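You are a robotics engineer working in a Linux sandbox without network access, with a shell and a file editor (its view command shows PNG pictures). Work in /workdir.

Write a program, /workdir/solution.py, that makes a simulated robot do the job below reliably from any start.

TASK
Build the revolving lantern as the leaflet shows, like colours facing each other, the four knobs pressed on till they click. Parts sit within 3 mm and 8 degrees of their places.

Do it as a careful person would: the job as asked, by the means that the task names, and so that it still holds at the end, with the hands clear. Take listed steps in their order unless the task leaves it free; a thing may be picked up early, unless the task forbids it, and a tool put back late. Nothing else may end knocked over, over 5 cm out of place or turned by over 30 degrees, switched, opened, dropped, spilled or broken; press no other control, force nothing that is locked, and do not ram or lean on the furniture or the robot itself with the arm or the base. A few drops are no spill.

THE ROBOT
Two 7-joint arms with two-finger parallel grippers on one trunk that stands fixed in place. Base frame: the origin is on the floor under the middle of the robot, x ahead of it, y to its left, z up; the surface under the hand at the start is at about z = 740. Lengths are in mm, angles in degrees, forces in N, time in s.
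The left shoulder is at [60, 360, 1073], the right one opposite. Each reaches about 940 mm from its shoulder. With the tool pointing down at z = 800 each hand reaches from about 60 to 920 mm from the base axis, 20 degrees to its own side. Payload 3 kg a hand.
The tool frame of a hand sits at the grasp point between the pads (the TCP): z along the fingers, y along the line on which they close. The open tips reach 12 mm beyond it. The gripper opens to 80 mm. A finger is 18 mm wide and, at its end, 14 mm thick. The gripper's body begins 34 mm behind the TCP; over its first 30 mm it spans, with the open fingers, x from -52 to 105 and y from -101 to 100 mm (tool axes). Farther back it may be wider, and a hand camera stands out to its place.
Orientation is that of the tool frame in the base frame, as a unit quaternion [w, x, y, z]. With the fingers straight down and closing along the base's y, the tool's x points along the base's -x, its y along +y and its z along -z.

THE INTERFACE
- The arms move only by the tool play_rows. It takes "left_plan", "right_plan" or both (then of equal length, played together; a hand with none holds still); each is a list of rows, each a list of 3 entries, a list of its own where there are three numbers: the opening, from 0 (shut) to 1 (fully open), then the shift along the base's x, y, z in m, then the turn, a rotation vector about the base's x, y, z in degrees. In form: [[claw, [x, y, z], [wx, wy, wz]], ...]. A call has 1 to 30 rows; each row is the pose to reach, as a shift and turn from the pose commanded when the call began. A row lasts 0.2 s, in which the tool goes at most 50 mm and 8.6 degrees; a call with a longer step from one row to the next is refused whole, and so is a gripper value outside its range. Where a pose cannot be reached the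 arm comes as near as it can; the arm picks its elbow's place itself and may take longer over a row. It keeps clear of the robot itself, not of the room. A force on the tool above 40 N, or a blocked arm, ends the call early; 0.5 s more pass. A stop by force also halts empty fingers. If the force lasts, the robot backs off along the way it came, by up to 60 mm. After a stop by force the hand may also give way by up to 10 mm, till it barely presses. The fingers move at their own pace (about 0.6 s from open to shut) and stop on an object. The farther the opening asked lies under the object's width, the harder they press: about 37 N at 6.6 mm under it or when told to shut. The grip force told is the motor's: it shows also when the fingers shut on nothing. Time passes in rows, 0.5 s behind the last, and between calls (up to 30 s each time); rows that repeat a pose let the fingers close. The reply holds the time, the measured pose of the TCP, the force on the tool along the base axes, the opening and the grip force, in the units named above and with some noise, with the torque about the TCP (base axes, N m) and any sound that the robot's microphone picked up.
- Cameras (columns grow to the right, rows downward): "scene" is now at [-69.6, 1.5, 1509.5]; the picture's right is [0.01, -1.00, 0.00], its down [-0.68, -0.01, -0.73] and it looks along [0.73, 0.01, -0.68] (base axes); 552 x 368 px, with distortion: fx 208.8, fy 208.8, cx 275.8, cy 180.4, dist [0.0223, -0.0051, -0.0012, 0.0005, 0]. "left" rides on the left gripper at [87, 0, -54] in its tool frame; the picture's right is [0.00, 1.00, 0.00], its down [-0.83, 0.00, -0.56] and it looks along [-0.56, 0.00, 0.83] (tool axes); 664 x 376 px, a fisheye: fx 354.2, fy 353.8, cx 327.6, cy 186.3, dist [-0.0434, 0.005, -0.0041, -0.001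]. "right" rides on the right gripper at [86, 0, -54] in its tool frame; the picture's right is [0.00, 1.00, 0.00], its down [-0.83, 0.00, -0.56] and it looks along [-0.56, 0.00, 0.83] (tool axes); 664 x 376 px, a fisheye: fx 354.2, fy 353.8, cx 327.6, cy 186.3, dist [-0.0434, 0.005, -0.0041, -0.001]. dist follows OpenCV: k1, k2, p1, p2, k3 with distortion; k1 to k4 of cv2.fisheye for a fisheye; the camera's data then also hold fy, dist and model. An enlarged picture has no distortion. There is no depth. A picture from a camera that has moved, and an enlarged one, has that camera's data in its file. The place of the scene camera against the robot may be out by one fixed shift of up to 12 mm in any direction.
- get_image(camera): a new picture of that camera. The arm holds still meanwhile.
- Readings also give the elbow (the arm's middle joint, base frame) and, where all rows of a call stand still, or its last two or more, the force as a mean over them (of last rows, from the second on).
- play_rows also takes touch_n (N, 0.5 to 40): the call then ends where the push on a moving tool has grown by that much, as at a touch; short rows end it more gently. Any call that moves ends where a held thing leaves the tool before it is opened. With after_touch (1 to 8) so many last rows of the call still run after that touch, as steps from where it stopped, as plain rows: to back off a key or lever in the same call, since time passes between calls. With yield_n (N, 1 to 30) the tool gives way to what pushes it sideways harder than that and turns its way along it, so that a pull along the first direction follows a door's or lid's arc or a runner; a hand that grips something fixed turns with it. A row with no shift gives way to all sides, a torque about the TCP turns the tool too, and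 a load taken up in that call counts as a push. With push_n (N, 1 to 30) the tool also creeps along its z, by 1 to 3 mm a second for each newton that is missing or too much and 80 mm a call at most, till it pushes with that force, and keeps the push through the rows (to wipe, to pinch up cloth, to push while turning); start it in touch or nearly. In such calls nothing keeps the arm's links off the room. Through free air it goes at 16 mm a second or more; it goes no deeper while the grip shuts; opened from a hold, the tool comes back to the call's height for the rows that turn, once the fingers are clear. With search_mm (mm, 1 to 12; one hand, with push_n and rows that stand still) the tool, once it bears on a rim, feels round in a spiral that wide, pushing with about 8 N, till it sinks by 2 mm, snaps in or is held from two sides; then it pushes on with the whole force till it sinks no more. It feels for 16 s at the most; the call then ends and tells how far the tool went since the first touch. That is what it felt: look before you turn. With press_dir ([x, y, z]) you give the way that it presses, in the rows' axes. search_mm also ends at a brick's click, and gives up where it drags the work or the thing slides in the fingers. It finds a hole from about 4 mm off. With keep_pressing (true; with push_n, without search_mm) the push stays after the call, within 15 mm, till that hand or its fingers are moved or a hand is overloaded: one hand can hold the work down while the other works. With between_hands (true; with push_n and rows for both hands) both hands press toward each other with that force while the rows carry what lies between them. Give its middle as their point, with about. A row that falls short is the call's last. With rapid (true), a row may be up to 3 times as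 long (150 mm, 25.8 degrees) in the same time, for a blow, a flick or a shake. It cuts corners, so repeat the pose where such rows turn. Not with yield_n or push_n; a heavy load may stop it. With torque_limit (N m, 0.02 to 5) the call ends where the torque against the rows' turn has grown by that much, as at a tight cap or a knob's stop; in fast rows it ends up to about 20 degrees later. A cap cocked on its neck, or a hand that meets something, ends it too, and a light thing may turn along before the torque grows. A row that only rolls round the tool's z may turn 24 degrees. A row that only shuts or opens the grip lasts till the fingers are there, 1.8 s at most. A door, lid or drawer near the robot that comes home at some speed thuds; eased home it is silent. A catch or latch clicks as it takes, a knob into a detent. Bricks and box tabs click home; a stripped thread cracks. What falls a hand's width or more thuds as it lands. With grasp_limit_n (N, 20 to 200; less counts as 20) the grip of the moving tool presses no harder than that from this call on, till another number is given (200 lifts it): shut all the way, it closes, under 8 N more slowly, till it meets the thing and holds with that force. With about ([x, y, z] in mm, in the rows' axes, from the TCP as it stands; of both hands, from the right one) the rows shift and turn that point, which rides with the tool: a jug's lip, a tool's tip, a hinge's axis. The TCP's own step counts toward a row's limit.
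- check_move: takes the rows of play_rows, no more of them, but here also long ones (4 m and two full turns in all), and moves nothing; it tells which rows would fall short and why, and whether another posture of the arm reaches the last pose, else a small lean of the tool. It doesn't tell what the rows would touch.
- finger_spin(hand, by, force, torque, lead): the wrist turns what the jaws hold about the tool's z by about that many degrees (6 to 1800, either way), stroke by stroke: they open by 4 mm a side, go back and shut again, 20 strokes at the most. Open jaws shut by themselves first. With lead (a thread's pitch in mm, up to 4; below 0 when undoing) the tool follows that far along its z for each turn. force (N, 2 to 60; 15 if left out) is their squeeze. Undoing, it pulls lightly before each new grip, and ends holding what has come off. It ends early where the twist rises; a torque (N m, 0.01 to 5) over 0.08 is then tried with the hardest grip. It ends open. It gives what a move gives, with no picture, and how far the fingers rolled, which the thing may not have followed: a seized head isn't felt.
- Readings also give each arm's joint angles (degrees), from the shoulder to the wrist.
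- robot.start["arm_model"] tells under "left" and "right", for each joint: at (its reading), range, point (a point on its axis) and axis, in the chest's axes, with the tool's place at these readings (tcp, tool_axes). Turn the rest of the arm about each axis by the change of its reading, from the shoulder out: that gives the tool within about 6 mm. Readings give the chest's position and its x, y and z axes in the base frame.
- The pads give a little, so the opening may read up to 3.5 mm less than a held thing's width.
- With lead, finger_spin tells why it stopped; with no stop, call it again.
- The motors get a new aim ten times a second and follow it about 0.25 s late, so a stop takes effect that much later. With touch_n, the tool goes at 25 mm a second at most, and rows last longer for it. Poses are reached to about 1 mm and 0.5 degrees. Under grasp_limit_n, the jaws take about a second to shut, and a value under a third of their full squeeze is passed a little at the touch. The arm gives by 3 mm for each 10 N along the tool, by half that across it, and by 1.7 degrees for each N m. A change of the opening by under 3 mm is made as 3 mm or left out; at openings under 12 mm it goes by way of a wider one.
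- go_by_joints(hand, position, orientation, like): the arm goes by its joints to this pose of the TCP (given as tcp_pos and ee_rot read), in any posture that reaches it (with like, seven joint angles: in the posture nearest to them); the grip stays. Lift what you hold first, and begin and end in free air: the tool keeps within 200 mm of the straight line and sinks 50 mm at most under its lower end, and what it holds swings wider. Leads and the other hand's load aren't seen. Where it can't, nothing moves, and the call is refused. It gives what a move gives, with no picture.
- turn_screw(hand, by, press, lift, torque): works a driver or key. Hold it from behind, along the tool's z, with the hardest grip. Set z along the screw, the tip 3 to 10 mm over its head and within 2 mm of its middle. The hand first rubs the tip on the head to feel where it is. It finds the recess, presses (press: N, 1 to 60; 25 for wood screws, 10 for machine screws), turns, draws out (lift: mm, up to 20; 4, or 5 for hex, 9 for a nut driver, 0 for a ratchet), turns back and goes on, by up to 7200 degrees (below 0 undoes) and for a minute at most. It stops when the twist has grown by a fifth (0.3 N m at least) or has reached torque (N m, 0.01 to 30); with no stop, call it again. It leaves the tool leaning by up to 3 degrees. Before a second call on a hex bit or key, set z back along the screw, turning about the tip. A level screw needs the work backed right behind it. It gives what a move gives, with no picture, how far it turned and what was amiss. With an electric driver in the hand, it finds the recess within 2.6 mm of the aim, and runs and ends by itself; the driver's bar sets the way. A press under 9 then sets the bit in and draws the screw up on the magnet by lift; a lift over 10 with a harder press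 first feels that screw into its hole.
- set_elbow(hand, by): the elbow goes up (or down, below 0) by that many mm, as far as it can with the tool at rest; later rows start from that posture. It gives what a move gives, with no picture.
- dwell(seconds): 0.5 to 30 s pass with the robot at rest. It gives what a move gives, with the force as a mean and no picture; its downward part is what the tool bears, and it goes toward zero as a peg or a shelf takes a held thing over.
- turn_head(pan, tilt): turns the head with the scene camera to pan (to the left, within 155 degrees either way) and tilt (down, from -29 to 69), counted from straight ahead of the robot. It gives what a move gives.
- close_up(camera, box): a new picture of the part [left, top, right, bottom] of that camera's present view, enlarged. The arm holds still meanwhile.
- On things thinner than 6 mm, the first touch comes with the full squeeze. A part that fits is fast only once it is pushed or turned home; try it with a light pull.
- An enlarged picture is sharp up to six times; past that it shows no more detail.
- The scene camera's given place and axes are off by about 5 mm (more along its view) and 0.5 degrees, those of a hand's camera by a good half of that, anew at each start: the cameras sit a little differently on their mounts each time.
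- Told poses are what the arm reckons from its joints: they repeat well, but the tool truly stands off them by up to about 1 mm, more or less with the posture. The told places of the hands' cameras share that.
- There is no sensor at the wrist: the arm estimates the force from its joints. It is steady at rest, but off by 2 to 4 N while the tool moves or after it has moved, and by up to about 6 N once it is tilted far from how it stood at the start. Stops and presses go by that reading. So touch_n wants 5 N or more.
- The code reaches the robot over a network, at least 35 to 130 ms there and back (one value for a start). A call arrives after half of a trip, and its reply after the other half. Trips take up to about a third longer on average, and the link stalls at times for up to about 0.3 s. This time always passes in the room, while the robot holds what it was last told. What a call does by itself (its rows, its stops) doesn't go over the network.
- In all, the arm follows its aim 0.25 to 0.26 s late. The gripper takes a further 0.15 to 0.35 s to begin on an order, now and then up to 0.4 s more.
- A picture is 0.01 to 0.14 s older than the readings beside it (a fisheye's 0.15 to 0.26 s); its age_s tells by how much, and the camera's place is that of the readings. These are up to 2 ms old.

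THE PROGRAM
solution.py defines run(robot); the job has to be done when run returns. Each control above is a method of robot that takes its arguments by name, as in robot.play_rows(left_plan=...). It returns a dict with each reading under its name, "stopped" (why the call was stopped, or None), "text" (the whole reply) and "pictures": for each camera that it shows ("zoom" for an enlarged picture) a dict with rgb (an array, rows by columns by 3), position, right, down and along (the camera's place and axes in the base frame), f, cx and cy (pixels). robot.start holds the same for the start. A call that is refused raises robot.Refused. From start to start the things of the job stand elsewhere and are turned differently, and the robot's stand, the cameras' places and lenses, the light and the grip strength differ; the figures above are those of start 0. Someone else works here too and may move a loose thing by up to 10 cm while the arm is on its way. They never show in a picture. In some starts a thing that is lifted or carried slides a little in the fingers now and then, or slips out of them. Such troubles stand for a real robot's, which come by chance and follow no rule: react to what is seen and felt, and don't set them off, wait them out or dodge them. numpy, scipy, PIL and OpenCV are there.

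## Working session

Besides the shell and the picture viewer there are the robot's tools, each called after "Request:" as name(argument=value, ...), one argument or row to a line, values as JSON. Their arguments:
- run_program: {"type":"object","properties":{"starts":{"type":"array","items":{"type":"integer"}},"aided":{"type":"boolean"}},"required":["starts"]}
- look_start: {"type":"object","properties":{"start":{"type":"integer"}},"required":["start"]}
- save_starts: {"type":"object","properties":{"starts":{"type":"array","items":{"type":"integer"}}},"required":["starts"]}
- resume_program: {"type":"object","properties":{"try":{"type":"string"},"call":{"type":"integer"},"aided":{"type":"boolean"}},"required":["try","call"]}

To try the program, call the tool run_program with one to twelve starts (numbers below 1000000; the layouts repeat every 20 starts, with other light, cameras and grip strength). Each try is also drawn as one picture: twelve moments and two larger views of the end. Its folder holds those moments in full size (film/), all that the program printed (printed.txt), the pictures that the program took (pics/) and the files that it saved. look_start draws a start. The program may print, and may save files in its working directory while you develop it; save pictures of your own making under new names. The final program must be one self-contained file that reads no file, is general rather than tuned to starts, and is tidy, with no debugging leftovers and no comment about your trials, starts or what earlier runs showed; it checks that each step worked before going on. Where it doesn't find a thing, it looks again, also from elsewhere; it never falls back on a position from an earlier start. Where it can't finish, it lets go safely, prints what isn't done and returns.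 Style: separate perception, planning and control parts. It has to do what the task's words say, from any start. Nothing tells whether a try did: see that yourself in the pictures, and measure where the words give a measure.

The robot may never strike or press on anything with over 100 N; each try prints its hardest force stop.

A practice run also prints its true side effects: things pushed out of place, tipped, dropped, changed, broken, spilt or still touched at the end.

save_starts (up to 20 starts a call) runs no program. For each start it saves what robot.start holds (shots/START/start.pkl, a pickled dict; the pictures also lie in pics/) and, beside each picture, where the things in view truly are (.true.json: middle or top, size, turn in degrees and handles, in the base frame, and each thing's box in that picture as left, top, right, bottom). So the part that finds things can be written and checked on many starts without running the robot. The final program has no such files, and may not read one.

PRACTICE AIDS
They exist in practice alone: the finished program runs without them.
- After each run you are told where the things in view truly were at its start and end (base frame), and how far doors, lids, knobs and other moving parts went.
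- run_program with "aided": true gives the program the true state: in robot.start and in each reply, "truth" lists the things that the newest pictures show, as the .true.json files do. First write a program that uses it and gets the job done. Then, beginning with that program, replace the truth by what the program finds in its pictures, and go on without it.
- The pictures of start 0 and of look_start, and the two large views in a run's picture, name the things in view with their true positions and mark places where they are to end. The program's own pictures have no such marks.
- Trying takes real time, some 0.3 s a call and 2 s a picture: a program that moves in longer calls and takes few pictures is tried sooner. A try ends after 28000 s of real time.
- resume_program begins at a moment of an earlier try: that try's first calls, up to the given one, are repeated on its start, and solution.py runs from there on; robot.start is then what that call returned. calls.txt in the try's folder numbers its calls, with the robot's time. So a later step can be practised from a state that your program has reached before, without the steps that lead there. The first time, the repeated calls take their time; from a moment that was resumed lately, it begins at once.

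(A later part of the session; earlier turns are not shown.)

```bash
cd /workdir && cat src/f_planning.py
```

```text
# =============================================================================
# Planning: reach, clearance, grasps and paths
# =============================================================================

class ArmModel:
    """Kinematics of one arm, for many poses at once."""

    STRETCH_LIMIT = 42.0

    def __init__(self, start, side):
        self.side, model = side, start["arm_model"][side]
        chest = pose(start["chest position"], axes=np.array(start["chest axes"], float).T)
        self.zero = np.array(model["at"], float)
        self.limits = np.array(model["range"], float)
        self.limits[3, 0] = self.STRETCH_LIMIT
        self.points = moved(chest, model["point"])
        self.axes = unit(np.array(model["axis"], float) @ chest[:3, :3].T)
        self.tool = chest @ pose(model["tcp"], axes=np.array(model["tool_axes"], float).T)
        self.shoulder = self.points[0]
        self.sense = np.sign(self.axes[0, 2])

    def forward(self, joints):
        """Tool positions and axes, and each joint's point and axis."""
        axes, shift = np.tile(np.eye(3), (len(joints), 1, 1)), np.zeros((len(joints), 3))
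        points, directions = [], []
        for k in range(7):
            points.append(axes @ self.points[k] + shift)
            directions.append(axes @ self.axes[k])
            axes = axes @ turn(np.outer(joints[:, k] - self.zero[k], self.axes[k]))
            shift = points[-1] - axes @ self.points[k]
        return axes @ self.tool[:3, 3] + shift, axes @ self.tool[:3, :3], np.stack(points, 1), np.stack(directions, 1)

    def bearing(self, tool):
        return np.degrees(np.arctan2(tool[1, 3] - self.shoulder[1], tool[0, 3] - self.shoulder[0]))

    def heading(self, tool):
        """The tool's yaw, counted the way round that the last joint can go."""
        middle = self.bearing(tool) - self.sense * self.limits[6].mean()
        return middle + wrapped(np.degrees(np.arctan2(-tool[0, 1], tool[1, 1])) - middle)

    def solve(self, tools):
        """Elbow-up postures for the tool poses, and the degrees left to the nearest joint limit."""
        tools = np.array(tools)
        bearings = np.array([self.bearing(tool) for tool in tools])
        rolls = bearings - np.array([self.heading(tool) for tool in tools])
        joints = np.tile([0.0, 25, 0, 105, 0, 50, 0], (len(tools), 1))
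        joints[:, 0], joints[:, 6] = self.sense * bearings, self.sense * rolls
        low, high = self.limits.T
        for _ in range(30):
            position, axes, points, directions = self.forward(joints)
            twist = Rotation.from_matrix(tools[:, :3, :3] @ axes.transpose(0, 2, 1)).as_rotvec()
            error = np.concatenate([(tools[:, :3, 3] - position) / 300, twist], 1)
            rates = np.concatenate([np.cross(directions, position[:, None] - points) / 300, directions], 2)
            wish = np.maximum(low + 30 - joints, 0) - np.maximum(joints - high + 30, 0)
            wish[:, 2] -= joints[:, 2] * 0.5
            wish = np.radians(wish) * 0.4
            rest = error - np.einsum("bjk,bj->bk", rates, wish)
            gram = rates.transpose(0, 2, 1) @ rates + 2e-4 * np.eye(6)
            step = np.degrees(wish + (rates @ np.linalg.solve(gram, rest[..., None]))[..., 0])
            joints = joints + step * np.minimum(1, 20 / np.abs(step).max(1, keepdims=True).clip(1e-9))
            joints[:, 3] = np.maximum(joints[:, 3], self.STRETCH_LIMIT - 10)
        spare = np.minimum(joints - low, high - joints).min(1)
        return joints, np.where(np.linalg.norm(error, axis=1) < 0.01, spare, -99.0)

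    def detour(self, start, end):
        """How far the tool strays while the joints go straight between two postures that share its pose."""
        first, middle, last = self.forward(np.linspace(start, end, 3))[0]
        return np.linalg.norm(middle - (first + last) / 2)

    def forearm(self, joints):
        """Points along the underside of the wrist and forearm."""
        points = self.forward(joints)[2]
        elbow, wrist = points[:, 3], points[:, 5]
        line = wrist[:, None] + np.linspace(0, 0.5, 6)[:, None] * (elbow - wrist)[:, None]
        angles = np.arange(12) * np.pi / 6
        bowl = np.concatenate([np.c_[r * np.cos(angles), r * np.sin(angles), np.full(12, z)]
                               for r, z in ((25, -72), (55, -55), (75, -20))])
        return (line[:, :, None] + bowl).reshape(len(joints), -1, 3)


def box_skin(low, high, step=6.0):
    ticks = [np.linspace(a, b, int((b - a) / step) + 2) for a, b in zip(low, high)]
    grid = np.stack(np.meshgrid(*ticks), -1).reshape(-1, 3)
    return grid[np.any(np.isclose(grid, low) | np.isclose(grid, high), axis=1)]


def tube_skin(radius, low, high, step=8.0):
    angles = np.linspace(0, 2 * np.pi, int(2 * np.pi * radius / step), endpoint=False)
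    return np.array([(radius * np.cos(a), radius * np.sin(a), z) for a in angles for z in np.arange(low, high, step)])


HAND_SKIN = np.concatenate([
    box_skin((-19, -102, -70), (19, 102, -34)), box_skin((-23, -102, -126), (23, 104, -70), 8),
    box_skin((-52, -17, -80), (-19, 17, -42)), box_skin((76, -13, -78), (108, 13, -44)),
    box_skin((19, -6, -96), (80, 6, -70)), box_skin((-27, -92, -152), (27, -40, -110), 8),
    tube_skin(33, -108, -86), tube_skin(46, -240, -104)])


FINGER_TIP = 12.0


def finger_skin(width):
    finger = box_skin((-9.5, 0, -34), (9.5, 14.5, FINGER_TIP), 4)
    finger[:, 1] += width / 2 + np.interp(-finger[:, 2], (6, 23), (0, 11.5))
    return np.concatenate([finger, finger * (1, -1, 1)])


def mesh_skin(mesh, step=8.0):
    return np.concatenate([box_skin(rings.min((0, 1)), rings.max((0, 1)) + 1e-3, step) for rings, _ in mesh.pieces])


class Relief:
    """The heights of everything on the table, widened by several margins.

    Above the level `cruise` a hand is safe even from things that somebody has moved.
    """

    CELL, ORIGIN, SHAPE = 1.5, np.array([300.0, -650.0]), (600, 900)
    MARGINS = (1.5, 3.0, 4.5, 6.0, 9.0, 12.0, 18.0)

    def __init__(self, bodies):
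        heights = np.zeros(self.SHAPE, np.float32)
        pieces = [moved(at, rings).reshape(-1, 3) for mesh, at in bodies for rings, _ in mesh.pieces]
        for piece in sorted(pieces, key=lambda corners: corners[:, 2].max()):
            cells = np.rint((piece[:, 1::-1] - self.ORIGIN[::-1]) / self.CELL).astype(np.int32)
            cv2.fillConvexPoly(heights, cv2.convexHull(cells), float(piece[:, 2].max()))
        self.cruise = 9 + max(moved(at, mesh.corners)[:, 2].max() for mesh, at in bodies if mesh is not LEAFLET.mesh)
        self.layers = {}
        for margin in self.MARGINS:
            size = 2 * int(margin / self.CELL) + 1
            wider = cv2.dilate(heights, cv2.getStructuringElement(cv2.MORPH_ELLIPSE, (size, size)))
            self.layers[margin] = np.maximum(wider + margin / 2, TABLE_Z + 1.0)

    def lift(self, points, margin):
        """How far each set of points has to rise to keep this margin."""
        cells = np.rint((points[..., :2] - self.ORIGIN) / self.CELL).astype(int).clip(0, np.array(self.SHAPE) - 1)
        return (self.layers[margin][cells[..., 0], cells[..., 1]] - points[..., 2]).max(-1)

    def climb(self, points):
        """How far each set of points has to rise to the cruising level."""
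        return self.cruise - points[..., 2].min(-1)

    def clearance(self, points):
        return max([0.0] + list(itertools.takewhile(lambda margin: self.lift(points, margin) <= 0, self.MARGINS)))


def likenesses(kind, at):
    """The poses in which a part looks the same as at `at`."""
    return [at @ pose(yaw=angle) for angle in np.arange(0, 360, kind.period or 15)]


def grasp_of(kind, point, pitch):
    return pose(point, axes=tool_axes(kind.grip_yaw, pitch))


@dataclass
class Stance:
    """A tool pose, the part's pose that goes with it, and how comfortable it is (1 at best, below 0 unusable)."""
    tool: np.ndarray
    part: np.ndarray
    ease: float


def best_stance(model, relief, parts, grasp, opening, rise):
    """Among equivalent poses of a part, the one where the hand has most room and reach, also `rise` mm higher."""
    skin = np.concatenate([HAND_SKIN, finger_skin(opening)])
    tools = [part @ grasp for part in parts]
    usable = [k for k, tool in enumerate(tools) if abs(tool[2, 1]) < 0.15 and tool[2, 2] < -0.45]
    best = Stance(tools[0], parts[0], -9.0)
    if not usable:
        return best
    joints, spare = model.solve([raised(tools[k], height) for height in (0, rise) for k in usable])
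    for k, joint_spare, forearm in zip(usable, spare.reshape(2, -1).min(0), model.forearm(joints)):
        if joint_spare < 0:
            continue
        room = relief.clearance(np.concatenate([moved(tools[k], skin), forearm]))
        twist = abs(wrapped(model.heading(tools[k]) - model.bearing(tools[k])))
        ease = min((room - 2) / 7, joint_spare / 18, 1.0) - twist / 2000
        if ease > best.ease:
            best = Stance(tools[k], parts[k], ease)
    return best


@dataclass
class Transfer:
    """How one hand takes a part and sets it down: the tool in the part's frame, and the two stances."""
    side: str
    part: Thing
    grasp: np.ndarray
    pick: Stance
    place: Stance
    ease: float


def transfers(model, relief, part, goal, rise):
    """Yields the ways for one arm to take a part to the goal, in the order of preference."""
    kind = part.kind
    for point, pitch in itertools.product(kind.grips, kind.pitches):
        grasp = grasp_of(kind, point, pitch)
        pick = best_stance(model, relief, likenesses(kind, part.at), grasp, kind.opening, 70)
        if pick.ease > 0:
            place = best_stance(model, relief, likenesses(kind, goal), grasp, kind.opening, rise)
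            if place.ease > 0:
                yield Transfer(model.side, part, grasp, pick, place, min(pick.ease, place.ease))


def plan_transfer(models, bench, parts, goal, rise):
    """The first comfortable transfer of one of the parts to the goal, else the least cramped, else None."""
    best = None
    for part in sorted(parts, key=lambda part: distance(part.at, goal)):
        relief = Relief(bench.bodies(without=part))
        for model in sorted(models, key=lambda model: -model.shoulder[1] * (part.at[1, 3] + 0.3 * goal[1, 3] - 20)):
            for transfer in transfers(model, relief, part, goal, rise):
                best = transfer if best is None or transfer.ease > best.ease else best
                if best.ease > 0.5:
                    return best
            if best and best.ease > 0.25:
                return best
    return best


def plan_step(models, bench):
    """A transfer for the leaflet's next step, or None."""
    kind, seat = STEPS[len(bench.built)]
    parts = [part for part in bench.loose if part.kind is kind]
    return plan_transfer(models, bench, parts, bench.base.at @ seat, kind.entry + 12)


def plan_relay(models, bench):
    """A transfer that stands a part on the table so that the next step can take it from there, or None."""
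    kind, seat = STEPS[len(bench.built)]
    for part in [part for part in bench.loose if part.kind is kind and kind.stands]:
        midway = (part.at[:2, 3] + (bench.base.at @ seat)[:2, 3]) / 2 - (150, 0)
        for spot in itertools.islice(free_spots(bench, part, [], midway), 0, 24, 3):
            transfer = plan_transfer(models, bench, [part], spot, 30)
            if transfer and plan_step(models, bench.imagine(gone=[part], new=[Thing(kind, transfer.place.part)])):
                return transfer
    return None


def plan_route(model, relief, start, end, skin, steps=24):
    """Tool poses from start to end that pass over everything; `skin` is what the hand carries, in its frame."""
    share = np.linspace(0, 1, steps + 1)
    headings = model.heading(start), model.heading(end)
    leans = [pose(axes=turn([0, 0, -heading]) @ at[:3, :3]) for heading, at in zip(headings, (start, end))]
    line = [pose(blend(start, end, s)[:3, 3], np.interp(s, (0, 1), headings)) @ blend(*leans, s) for s in share]
    from_ends = np.minimum(share, 1 - share) * (distance(start, end) + 2 * abs(headings[1] - headings[0]))
    margins = np.where(from_ends > 45, 18.0, 4.5)
    climbs = relief.climb(np.array([moved(at, skin) for at in line]))
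    inward = unit((model.shoulder - line[steps // 2][:3, 3]) * (1, 1, 0))
    best = None
    for ramp, bow in ((1, 0), (70, 0), (70, 40), (100, 80), (200, 130), (400, 190)):
        path = [shifted(at, bow * np.sin(np.pi * s) * inward) for at, s in zip(line, share)]
        forearms = model.forearm(model.solve(path)[0])
        needs = [relief.lift(np.concatenate([moved(at, skin), forearm]), margin)
                 for at, forearm, margin in zip(path, forearms, margins)]
        needs = np.maximum(needs, climbs * np.minimum(from_ends / ramp, 1)).clip(0)
        path = [raised(at, lift) for at, lift in zip(path, arch_over(ndimage.maximum_filter1d(needs, 3)))]
        spare = model.solve(path)[1].min()
        if best is None or spare > best[0]:
            best = spare, [start, *path, end]
        if spare > -4:
            break
    return best[1]


def arch_over(heights):
    """The lowest concave line that lies on or above the heights."""
    index, arch = np.arange(len(heights)), np.array(heights, float)
    for first, last in itertools.combinations(index, 2):
        chord = np.interp(index, (first, last), (heights[first], heights[last]), left=0, right=0)
        arch = np.maximum(arch, chord)
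    return arch


def viewpoint(camera_mount, target, reach, heading, pitch, off_axis=34.0):
    """The tool pose from which the hand's camera sees the target `reach` mm away, `off_axis` from the tool's z."""
    axes = tool_axes(heading, pitch)
    sight = reach * np.array([-np.sin(np.radians(off_axis)), 0, np.cos(np.radians(off_axis))])
    return pose(target - axes @ (camera_mount[:3, 3] + sight), axes=axes)


def first_free(model, relief, tools, opening=80.0):
    """The first of these tool poses that the arm reaches with room to spare, or None."""
    joints, spare = model.solve(tools)
    skin = np.concatenate([HAND_SKIN, finger_skin(opening)])
    for tool, joint_spare, forearm in zip(tools, spare, model.forearm(joints)):
        if joint_spare > 3 and relief.lift(np.concatenate([moved(tool, skin), forearm]), 18.0) <= 0:
            return tool
    return None


def footprint(mesh, at):
    """The outline, seen from above, of a thing."""
    return cv2.convexHull(moved(at, mesh.corners)[:, :2].astype(np.float32))[:, 0]


def gap_between(first, second):
    """How far apart two convex outlines are, at least; below 0 where they overlap."""
    sides = np.concatenate([outline - np.roll(outline, 1, axis=0) for outline in (first, second)])
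    directions = unit(np.c_[sides[:, 1], -sides[:, 0]]).T
    a, b = first @ directions, second @ directions
    return float(np.maximum(a.min(0) - b.max(0), b.min(0) - a.max(0)).max())


def swept_by_base(start, end):
    corners = np.concatenate([footprint(BASE.mesh, blend(start, end, share)) for share in (0, 0.5, 1)])
    return cv2.convexHull(corners)[:, 0]


def reach_at_sites(models, bench, sites):
    """For each site of the base, the least joint degrees to spare in the remaining steps with posts and panels."""
    worst = np.full(len(sites), 90.0)
    for kind, seat in STEPS[len(bench.built):]:
        if kind in (POST, *PANELS):
            model = models[0 if kind is POST else 1]
            grasp = grasp_of(kind, kind.grips[0], 25)
            tools = [at @ grasp for site in sites for at in likenesses(kind, raised(site @ seat, kind.entry + 10))]
            worst = np.minimum(worst, model.solve(tools)[1].reshape(len(sites), -1).max(1))
    return worst


def rehearse(models, bench):
    """The least ease with which the remaining posts and panels get from their racks to their seats."""
    worst = 1.0
    for kind, seat in STEPS[len(bench.built):]:
        used = [part for part in bench.loose if part.kind is kind][:1]
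        if kind in (POST, *PANELS) and any(part.rack for part in used):
            transfer = plan_step(models, bench)
            if not transfer:
                return -1.0
            used, worst = [transfer.part], min(worst, transfer.ease)
        bench = bench.imagine(gone=used, built=[Thing(kind, seat)])
    return worst


def open_sites(bench):
    """(effort, site, things in the way) for the places where the base could be slid, the easiest first."""
    now = bench.base.at
    outlines = {thing: footprint(*thing.body) for thing in bench.fixtures + bench.loose if not thing.held}
    gaps_now = {thing: gap_between(footprint(*bench.base.body), outline) for thing, outline in outlines.items()}
    options = [(0.0, now, [])]
    for dx, dy in itertools.product(range(-260, 101, 13), range(-195, 196, 13)):
        site = shifted(now, (dx, dy, 0))
        if 630 < site[0, 3] < 780 and abs(site[1, 3]) < 100 and np.hypot(dx, dy) > 20:
            swept, final = swept_by_base(now, site), footprint(BASE.mesh, site)
            in_way = [thing for thing, outline in outlines.items()
                      if gap_between(swept, outline) < min(10, gaps_now[thing] - 1)
                      or gap_between(final, outline) < (36 if thing.kind in (KNOB, LIGHT) else 18)]
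            if all(thing.kind.stands and not thing.rack for thing in in_way):
                effort = np.hypot(dx, dy) / 80 + sum(0.5 if thing.kind is KNOB else 2.5 for thing in in_way)
                options.append((effort, site, in_way))
    return sorted(options, key=lambda option: option[0])


def plan_site(models, bench):
    """Where to build: a pose of the base within easy reach, near where it stands, and the things in its way."""
    options, tried = open_sites(bench), []
    for first in range(0, len(options), 20):
        batch = options[first:first + 20]
        for (_, site, in_way), spare in zip(batch, reach_at_sites(models, bench, [option[1] for option in batch])):
            if spare > 9 and len(tried) < 10 and all(distance(site, other) > 20 for _, other, _ in tried):
                tried.append((rehearse(models, bench.imagine(site=site, gone=in_way)), site, in_way))
                if tried[-1][0] > 0.25:
                    return site, in_way
    return max(tried, key=lambda trial: trial[0], default=options[0])[1:]


def plan_slide(model, relief, bench, site):
    """A grasp for sliding the base, and its width: on the boss or the top's handle, else on a rod."""
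    base, kinds = bench.base.at, [part.kind for part in bench.built]
    holds = [] if SPINDLE in kinds else [(BASE, pose())]
    holds += [(TOP, part.at) for part in bench.built if part.kind is TOP]
    handles = [(like @ grasp_of(kind, kind.grips[0], pitch), kind.width)
               for kind, at in holds for pitch in kind.pitches for like in likenesses(kind, at)]
    way = (inverse(base) @ site)[:3, 3]
    rods = sorted(corner_seats(ROD_TOP - 2), key=lambda rod: -rod[:3, 3] @ way)
    handles += [(rod @ pose(axes=tool_axes(model.bearing(base) - yaw_of(base), pitch)), 6.0)
                for rod in rods[:3] for pitch in (20, 35) if TOP not in kinds]
    for grasp, width in handles:
        if best_stance(model, relief, [base], grasp, width + 10, 60).ease > 0 and model.solve([site @ grasp])[1] > 3:
            return grasp, width
    return None


def plan_press(models, relief, knob_at):
    """The side and the tool pose with which shut fingertips rest on the tip of a knob, or None."""
    for pitch in (0, 10, 20, 30):
        touch = lengthwise(grasp_of(KNOB, (0, 0, KNOB.height), pitch), -FINGER_TIP)
        stances = {model.side: best_stance(model, relief, likenesses(KNOB, raised(knob_at, 12)), touch, 0, 30)
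                   for model in models}
        side = max(stances, key=lambda side: stances[side].ease)
        if stances[side].ease > 0.2:
            return side, raised(stances[side].tool, -12)
    return None


def free_spots(bench, part, keep_out, near):
    """Poses on the table, the nearest first, where a part can stand well clear of everything else."""
    outlines = [footprint(*body) for body in bench.bodies(part)] + list(keep_out)
    spots = [pose((x, y, TABLE_Z), yaw_of(part.at) if part.kind is TOP else 0) for x in range(540, 760, 20) for y in range(-420, 480, 20)]
    spots.sort(key=lambda spot: np.linalg.norm(spot[:2, 3] - near))
    for spot in spots:
        outline = footprint(part.kind.mesh, spot)
        if outline[:, 0].min() > 525 and all(gap_between(outline, other) > 38 for other in outlines):
            yield spot
```

```bash
cd /workdir && cat src/h_scout.py src/i_job.py
```

```text
# =============================================================================
# Control: taking the cameras about, so that the belief about the bench stays true
# =============================================================================

PARKS = {"left": pose((430, 540, 1080), axes=tool_axes(0)), "right": pose((430, -520, 1080), axes=tool_axes(0))}
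WATCH_HEADINGS = {"left": -55.0, "right": 58.0}
SEARCH_SPOTS = [(x, y, TABLE_Z) for y in (0, 280, -250) for x in (650, 880)]


class Scout:
    def __init__(self, robot, arms, bench):
        self.arms, self.bench = arms, bench
        self.head = HeadCamera(robot)

    def other(self, arm):
        return next(other for other in self.arms if other is not arm)

    def relief(self, without=None):
        return Relief(self.bench.bodies(without))

    def look(self, arm, *bodies):
        view = arm.camera.view(arm.tool, np.concatenate([moved(at, mesh.corners) for mesh, at in bodies]))
        view.blinds = arm.blinds(own=True) + self.other(arm).blinds(own=False)
        return view

    def park(self, *arms):
        for arm in arms or self.arms:
            if distance(arm.tool, PARKS[arm.side]) > 10:
                arm.travel(self.relief(), PARKS[arm.side], rest=0)

    def go_to_view(self, arm, target, options):
        """Takes the camera to the first free one of these (reach, heading, pitch) round the target, if there is one."""
        relief = self.relief()
        tool = first_free(arm.model, relief, [viewpoint(arm.camera.mount, target, *option) for option in options])
        if tool is not None and (distance(tool, arm.tool) > 25 or angle_between(tool, arm.tool) > 5):
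            arm.claw = 1.0
            arm.travel(relief, tool)
        return tool is not None

    def keep_watch(self, *arms):
        """Posts an idle hand where its camera overlooks the lantern from the side."""
        for arm in arms:
            options = [(reach, WATCH_HEADINGS[arm.side], pitch, 58 - pitch)
                       for reach in (440, 400, 480) for pitch in (32, 24, 40)]
            if arm.part or not self.go_to_view(arm, self.bench.base.at[:3, 3] + 110 * UP, options):
                self.park(arm)

    # ---- the whole table --------------------------------------------------------

    def look_round(self):
        """Finds everything anew: from the head, and with a hand's camera what the head does not see."""
        bench = self.bench
        self.park()
        for thing in bench.on_table():
            thing.lost = True
        find_lost(self.head.views(), bench)
        last_seen = [thing.at[:3, 3] for thing in bench.missing() if thing.at[0, 3] > SEARCH_LOW[0]]
        for spot, arm in itertools.product(last_seen + SEARCH_SPOTS, self.arms):
            if bench.missing() and not arm.part:
                self.search_about(arm, np.array(spot))
        if bench.missing():
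            raise Setback("not found: " + ", ".join(thing.kind.name for thing in bench.missing()))

    def search_about(self, arm, spot):
        self.park(self.other(arm))
        bearing = arm.model.bearing(pose(spot))
        if self.go_to_view(arm, spot, [(reach, bearing, pitch, 30) for pitch in (-10, 5, 20) for reach in (450, 400)]):
            view = arm.camera.view(arm.tool, spot[None], border=230)
            view.blinds = arm.blinds(own=True)
            find_lost([view], self.bench)

    def calibrate(self):
        """Measures how the three cameras truly sit, by looking at the bare base."""
        for arm in self.arms:
            self.calibrate_hand(arm)
            self.keep_watch(arm)
        self.track_lantern([self.look(arm, self.bench.base.body) for arm in self.arms])
        if not self.head.calibrate(self.bench.base.at):
            raise Setback("the head's camera does not see the base")

    def calibrate_hand(self, arm):
        base, views, fits = self.bench.base, [], []
        inward = 1 if arm.side == "right" else -1
        for reach, swing, pitch in ((400, 75, 0), (330, 20, 0), (400, -35, 0), (430, 20, 28)):
            bearing = arm.model.bearing(base.at)
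            self.go_to_view(arm, base.at[:3, 3] + 45 * UP, [
                (reach + more, bearing + inward * swing * share, pitch + lean)
                for share in (1, 0.8, 0.5) for lean in (0, 12, 24) for more in (0, 50)])
            view = self.look(arm, base.body, (BASE.mesh, base.at @ pose(yaw=45)))
            if not views:
                found = Chart([view]).find(BASE.mesh, (*base.at[:2, 3] - 60, -90), (*base.at[:2, 3] + 60, 90))
                base.at = base.at if found is None else found
            views.append(view)
            fits.append(fit_pose([view], BASE.mesh, base.at, (5, 5, 4, 0.5, 0.5, 0.8), others=self.bench.surroundings()))
            if fits[-1].support < 0.5:
                raise Setback("the base is not where it stood")
        found = arm.camera.calibrate(views, fits)
        if found is None:
            raise Setback("the views of the base do not agree")
        base.at = found

    def sort_panels(self, arm):
        """Looks at the panels' faces at a slant and tells the two red ones from the two yellow ones."""
        panels = [part for part in self.bench.loose if part.kind is PANEL]
        rack = panels[0].rack
        for swings in ((50, 40, -40), (-35, 25), (70, 30)):
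            self.go_to_view(arm, rack.at[:3, 3] + 80 * UP, [(reach, yaw_of(rack.at) + swing, pitch) for swing in swings
                                                            for pitch in (5, 18) for reach in (330, 400)])
            view = self.look(arm, *[panel.body for panel in panels])
            for panel in panels:
                panel.at = fit_pose([view], PANEL.mesh, panel.at, (3, 3, 0.1, 2, 0.1, 1.5), frame=panel.at,
                                    others=self.bench.bodies(panel)).at
            shares, counts = np.array([redness(view, self.bench, panel) for panel in panels]).T
            order = np.argsort(shares)
            if counts.min() >= 15 and shares[order[2]] - shares[order[1]] > 0.25:
                for rank, index in enumerate(order):
                    panels[index].kind = RED_PANEL if rank >= 2 else YELLOW_PANEL
                return
        raise Setback("the panels' colours could not be told")

    # ---- close measurements -----------------------------------------------------

    def track_lantern(self, views):
        """Updates where the lantern stands, and lays the views true to it."""
        believed = self.bench.base.at
        for spread in (2.0, 8.0):
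            fit = fit_lantern(views, self.bench, (spread, spread, 0, 0, 0, spread / 2))
            self.bench.base.at = pose((*fit.at[:2, 3], TABLE_Z), yaw_of(fit.at))
            if max([anchor(view, self.bench) for view in views]) > 0.45:
                return
            self.bench.base.at = believed
        raise Setback("the lantern is not where it stood")

    def locate(self, arm, part):
        """Measures with the hand's own camera just where a loose part stands."""
        fit = fit_loose(self.look(arm, part.body), self.bench, part)
        if fit.support < 0.4:
            part.misses += 1
            raise Setback(f"the {part.kind.name} is not where it stood")
        part.at, part.misses = fit.at, 0

    def lantern_views(self, arm, body):
        """Pictures of the lantern and of one more body from both hands, laid true to the lantern."""
        lookers = [arm] if self.other(arm).part else [self.other(arm), arm]
        views = [self.look(looker, body, self.bench.base.body) for looker in lookers]
        self.track_lantern(views)
        return views

    def measure_hold(self, arm):
        """Measures how the part sits in the fingers above the lantern."""
        kind, held = arm.part.kind, arm.tool @ arm.hold
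        views = self.lantern_views(arm, (kind.mesh, held))
        for view in views:
            view.blinds = [(mesh, at) for mesh, at in view.blinds if mesh is not kind.mesh]
        fit = fit_held(views, self.bench, kind, arm.tool, held)
        if fit.support < 0.45:
            raise Setback(f"the {kind.name} does not sit in the fingers as it should")
        arm.hold = inverse(arm.tool) @ fit.at

    def is_seated(self, arm, part):
        """Whether a built part is seen to sit where it should."""
        views = self.lantern_views(arm, (part.kind.mesh, self.bench.base.at @ part.at))
        at = self.bench.base.at @ part.at
        for play in (0.5, 1.5):
            spread = play * np.array([1, 1, 1, 1, 1, 1 if part.kind.period else 0])
            fit = fit_pose(views, part.kind.mesh, at, spread, at, self.bench.bodies(part))
            if fit.support > 0.35 and distance(fit.at, at) < 3 and angle_between(fit.at, at) < 6:
                if part.kind is TOP:
                    part.at = inverse(self.bench.base.at) @ fit.at
                return True
        return False


# =============================================================================
# The job
# =============================================================================

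# Where a part catches on the rim, it is tried at these offsets along its own x and y.
PECKS = ((0, 0), (0, 0.7), (0, -0.7), (0.8, 0), (-0.8, 0))


class Job:
    SETBACK_LIMIT = 6

    def __init__(self, robot):
        self.robot, self.bench = robot, Bench()
        self.arms = {side: Arm(robot, side) for side in ("left", "right")}
        self.models = [arm.model for arm in self.arms.values()]
        self.scout = Scout(robot, list(self.arms.values()), self.bench)
        self.calibrated, self.surveyed = False, False
        self.site = None
        self.checked = 0          # how many of the built parts have been seen in their places

    def holder(self):
        return next((arm for arm in self.arms.values() if arm.part), None)

    # ---- taking a part and putting it down --------------------------------------

    def pick(self, transfer):
        """Looks at the part from above everything, and again from close by, then grips and lifts it."""
        arm, part = self.arms[transfer.side], transfer.part
        kind, grasp, relief = part.kind, transfer.grasp, self.scout.relief()
        self.scout.keep_watch(self.scout.other(arm))
        part.at = transfer.pick.part
        headroom = kind.height - grasp[2, 3] + 26
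        span = np.linalg.norm(kind.mesh.corners[:, :2], axis=1).max()
        arm.claw = kind.opening / 80
        lookout = lengthwise(raised(part.at @ grasp, headroom), -25 - 0.8 * span)
        if kind in PANELS:
            across = part.at[:3, 1]
            lookout = shifted(lookout, 80 * across * np.sign(across @ (arm.model.shoulder - part.at[:3, 3])))
        arm.travel(relief, arm.aloft(relief, lookout))
        self.scout.locate(arm, part)
        if kind not in PANELS and arm.tool[2, 3] - (part.at @ grasp)[2, 3] > headroom + 80:
            arm.descend(raised(part.at @ grasp, headroom + 0.8 * span))
            self.scout.locate(arm, part)
        arm.descend(part.at @ grasp)
        arm.shut(kind.squeeze)
        if not arm.feels(kind.width):
            arm.open(kind.opening)
            arm.rise(headroom)
            raise Setback(f"the fingers missed the {kind.name}")
        arm.part, arm.hold, part.held = part, inverse(grasp), True
        if arm.glide(shifted(arm.aim, part.at[:3, 2] * LIFTS.get(kind, 30)), step=10, rest=0):
            raise Setback(f"the {kind.name} did not come up")
        return arm

    def put_down(self, arm, spot, rack=None):
        part, relief, target = arm.part, self.scout.relief(), spot @ inverse(arm.hold)
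        arm.travel(relief, arm.aloft(relief, target))
        arm.descend(raised(target, 10))
        arm.lower(16, careful=[(0, 16)], touch=5)
        part.at, part.rack = spot, rack
        self.let_go(arm)

    def let_go(self, arm):
        kind = arm.part.kind
        headroom = kind.height + (arm.tool @ arm.hold)[2, 3] - arm.tool[2, 3] + 26
        arm.part.held, arm.part = False, None
        arm.open(kind.opening)
        arm.rise(headroom + (ROD_TOP - BASE_FLOOR - POST_LENGTH if kind is POST else 0))

    def set_aside(self, part, keep_out):
        for spot in itertools.islice(free_spots(self.bench, part, keep_out, part.at[:2, 3]), 10):
            transfer = plan_transfer(self.models, self.bench, [part], spot, 30)
            if transfer:
                self.put_down(self.pick(transfer), transfer.place.part)
                return
        raise Setback(f"there is no free place for the {part.kind.name}")

    # ---- bringing the base within reach ------------------------------------------

    def base_is_at(self, site):
        base = self.bench.base.at
        return site is not None and distance(base, site) < 12 and angle_between(base, site) < 5

    def draw_base_near(self):
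        """Slides the base to where both arms reach all round it."""
        for _ in range(4):
            site, in_way = plan_site(self.models, self.bench)
            if self.base_is_at(site):
                break
            for part in in_way:
                self.set_aside(part, [swept_by_base(self.bench.base.at, site)])
            self.slide_base(site)
            if self.base_is_at(site):
                break
        self.site = self.bench.base.at

    def slide_base(self, site):
        base, relief = self.bench.base, self.scout.relief()
        plans = [(arm, *plan) for arm in self.arms.values() if (plan := plan_slide(arm.model, relief, self.bench, site))]
        if not plans:
            raise Setback("the base is out of reach")
        arm, grasp, width = max(plans, key=lambda plan: plan[2])
        self.scout.keep_watch(self.scout.other(arm))
        arm.claw = (width + 10) / 80
        arm.travel(relief, arm.aloft(relief, raised(base.at @ grasp, 40)))
        self.scout.lantern_views(arm, base.body)
        arm.descend(base.at @ grasp)
        arm.shut()
        if arm.feels(width):
            arm.glide(shifted(arm.aim, (site - base.at)[:3, 3]), step=6)
            base.at = pose((*(arm.tool @ inverse(grasp))[:2, 3], TABLE_Z), yaw_of(base.at))
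        arm.open(width + 10)
        arm.glide(arm.aloft(relief, raised(arm.aim, 40)), rest=2)
        self.scout.lantern_views(arm, base.body)

    # ---- building ---------------------------------------------------------------

    def line_up(self, arm, seat, height):
        """Brings the held part to `height` above its seat, by what the cameras show."""
        for _ in range(3):
            self.scout.measure_hold(arm)
            target = raised(self.bench.base.at @ seat @ inverse(arm.hold), height)
            if distance(target, arm.tool) < 3 and angle_between(target, arm.tool) < 2:
                break
            arm.glide(target, rest=2)

    def sink(self, arm, seated, until):
        """Lowers the held part till it is `until` mm above its seat or stays stuck; gives the height that is left."""
        entry, gap = arm.part.kind.entry, arm.tool[2, 3] - seated[2, 3]
        while True:
            stopped = arm.lower(gap - until, careful=[(gap - entry - 4, gap - entry + 5), (gap - 8, gap + 6)])
            before, gap = gap, arm.tool[2, 3] - seated[2, 3]
            if not stopped or gap < arm.part.kind.proud or before - gap < 1:
                return gap

    def feel_in(self, arm, seat):
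        """Lowers the held part into its seat and tells whether it got there."""
        kind, hold = arm.part.kind, arm.hold
        for offset in PECKS:
            seated = self.bench.base.at @ seat @ pose((*offset, 0)) @ inverse(hold)
            arm.glide(raised(seated, arm.aim[2, 3] - seated[2, 3]), rest=2)
            gap = self.sink(arm, seated, kind.entry - 5)
            if kind in PANELS:
                self.scout.measure_hold(arm)
                if angle_between(hold, arm.hold) > 1.5 or distance(hold, arm.hold) > 3:
                    return False
            if gap < kind.entry - 3.5:
                return self.sink(arm, seated, -6) < kind.proud
            arm.rise(kind.entry + 4 - gap, step=10)
        return False

    def insert(self, arm, seat):
        kind, relief = arm.part.kind, self.scout.relief()

        def seated():
            return self.bench.base.at @ seat @ inverse(arm.hold)

        hover = kind.entry + 9
        hover += max(relief.lift(moved(raised(self.bench.base.at @ seat, hover), mesh_skin(kind.mesh)), 4.5), 0)
        self.scout.keep_watch(self.scout.other(arm))
        arm.travel(relief, arm.aloft(relief, raised(seated(), hover + SLIDE_ALLOWANCE)))
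        self.scout.measure_hold(arm)
        arm.descend(raised(seated(), hover))
        for _ in range(3):
            self.line_up(arm, seat, hover)
            if self.feel_in(arm, seat):
                return
            arm.rise(seated()[2, 3] + hover - arm.aim[2, 3])
        raise Setback(f"the {kind.name} would not go in")

    def press_on(self, knob):
        """Presses on the knob's tip with shut fingers till it clicks."""
        base, relief = self.bench.base, self.scout.relief()
        plan = plan_press(self.models, relief, base.at @ knob.at)
        if not plan:
            raise Setback("a knob is out of reach")
        arm, touch = self.arms[plan[0]], inverse(base.at) @ plan[1]
        self.scout.keep_watch(self.scout.other(arm))
        arm.travel(relief, raised(base.at @ touch, 25))
        arm.shut()
        self.scout.lantern_views(arm, base.body)
        arm.descend(raised(base.at @ touch, 8))
        clicks = arm.clicks
        arm.lower(14, careful=[(0, 14)])
        height = arm.tool[2, 3]
        for force in (20, 30, 30):
            if arm.clicks == clicks:
                arm.press(force)
        arm.press(2)
        knob.clicked = arm.clicks > clicks or height - arm.tool[2, 3] > 0.7 * KNOB_STROKE
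        arm.rise(25)
        if not knob.clicked:
            raise Setback("a knob did not click")

    def relay(self, kind):
        """Stands a part on the table, where it can be taken with another grasp or by the other hand."""
        transfer = plan_relay(self.models, self.bench)
        if not transfer:
            raise Setback(f"no grasp serves for the {kind.name}")
        self.put_down(self.pick(transfer), transfer.place.part)

    def add(self, kind, seat):
        arm = self.holder()
        if not arm:
            transfer = plan_step(self.models, self.bench)
            if not transfer:
                return self.relay(kind)
            arm = self.pick(transfer)
        part, base, clicks = arm.part, self.bench.base, arm.clicks
        stance = best_stance(arm.model, self.scout.relief(), likenesses(kind, base.at @ seat), inverse(arm.hold),
                             kind.opening, kind.entry + 12)
        if stance.ease < -0.2:
            return self.put_down(arm, part.at, part.rack)
        seat = inverse(base.at) @ stance.part
        self.insert(arm, seat)
        self.bench.loose.remove(part)
        self.bench.built.append(Thing(kind, seat, clicked=arm.clicks > clicks))
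        self.let_go(arm)
        self.check(arm)

    def check(self, arm):
        """Looks at the last part built; if it is not in its place, it counts as loose again."""
        part = self.bench.built[-1]
        if self.scout.is_seated(arm, part):
            self.checked = len(self.bench.built)
            return
        self.bench.built.pop()
        self.bench.loose.append(Thing(part.kind, self.bench.base.at @ part.at, misses=1))
        raise Setback(f"the {part.kind.name} does not sit in its place")

    def next_step(self):
        bench, holder = self.bench, self.holder()
        unpressed = [part for part in bench.built if part.kind is KNOB and not part.clicked]
        if not self.surveyed:
            self.scout.look_round()
            self.surveyed = True
        elif not self.calibrated:
            self.scout.calibrate()
            self.calibrated, self.surveyed = True, False
        elif any(part.kind is PANEL for part in bench.loose):
            self.scout.sort_panels(self.arms["right"])
        elif self.checked < len(bench.built):
            self.scout.keep_watch(*self.arms.values())
            self.check(self.arms["left"])
        elif not self.base_is_at(self.site):
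            self.put_down(holder, holder.part.at, holder.part.rack) if holder else self.draw_base_near()
        elif unpressed:
            self.press_on(unpressed[0])
        else:
            self.add(*STEPS[len(bench.built)])

    def done(self):
        return self.checked == len(STEPS) and all(part.clicked for part in self.bench.built if part.kind is KNOB)

    def note_slips(self):
        for arm in self.arms.values():
            if arm.part and not arm.feels(arm.part.kind.width):
                arm.part.held, arm.part.misses, arm.part = False, 1, None
        for part in self.bench.loose:
            if part.misses > 1:
                part.rack, part.misses = None, 0

    def carry_out(self):
        setbacks = 0
        while not self.done() and setbacks < self.SETBACK_LIMIT:
            try:
                self.next_step()
            except (Setback, self.robot.Refused) as setback:
                print("Setback:", setback)
                setbacks += 1
                self.surveyed = False
                self.note_slips()
        self.scout.park()


def run(robot):
    Job(robot).carry_out()
```

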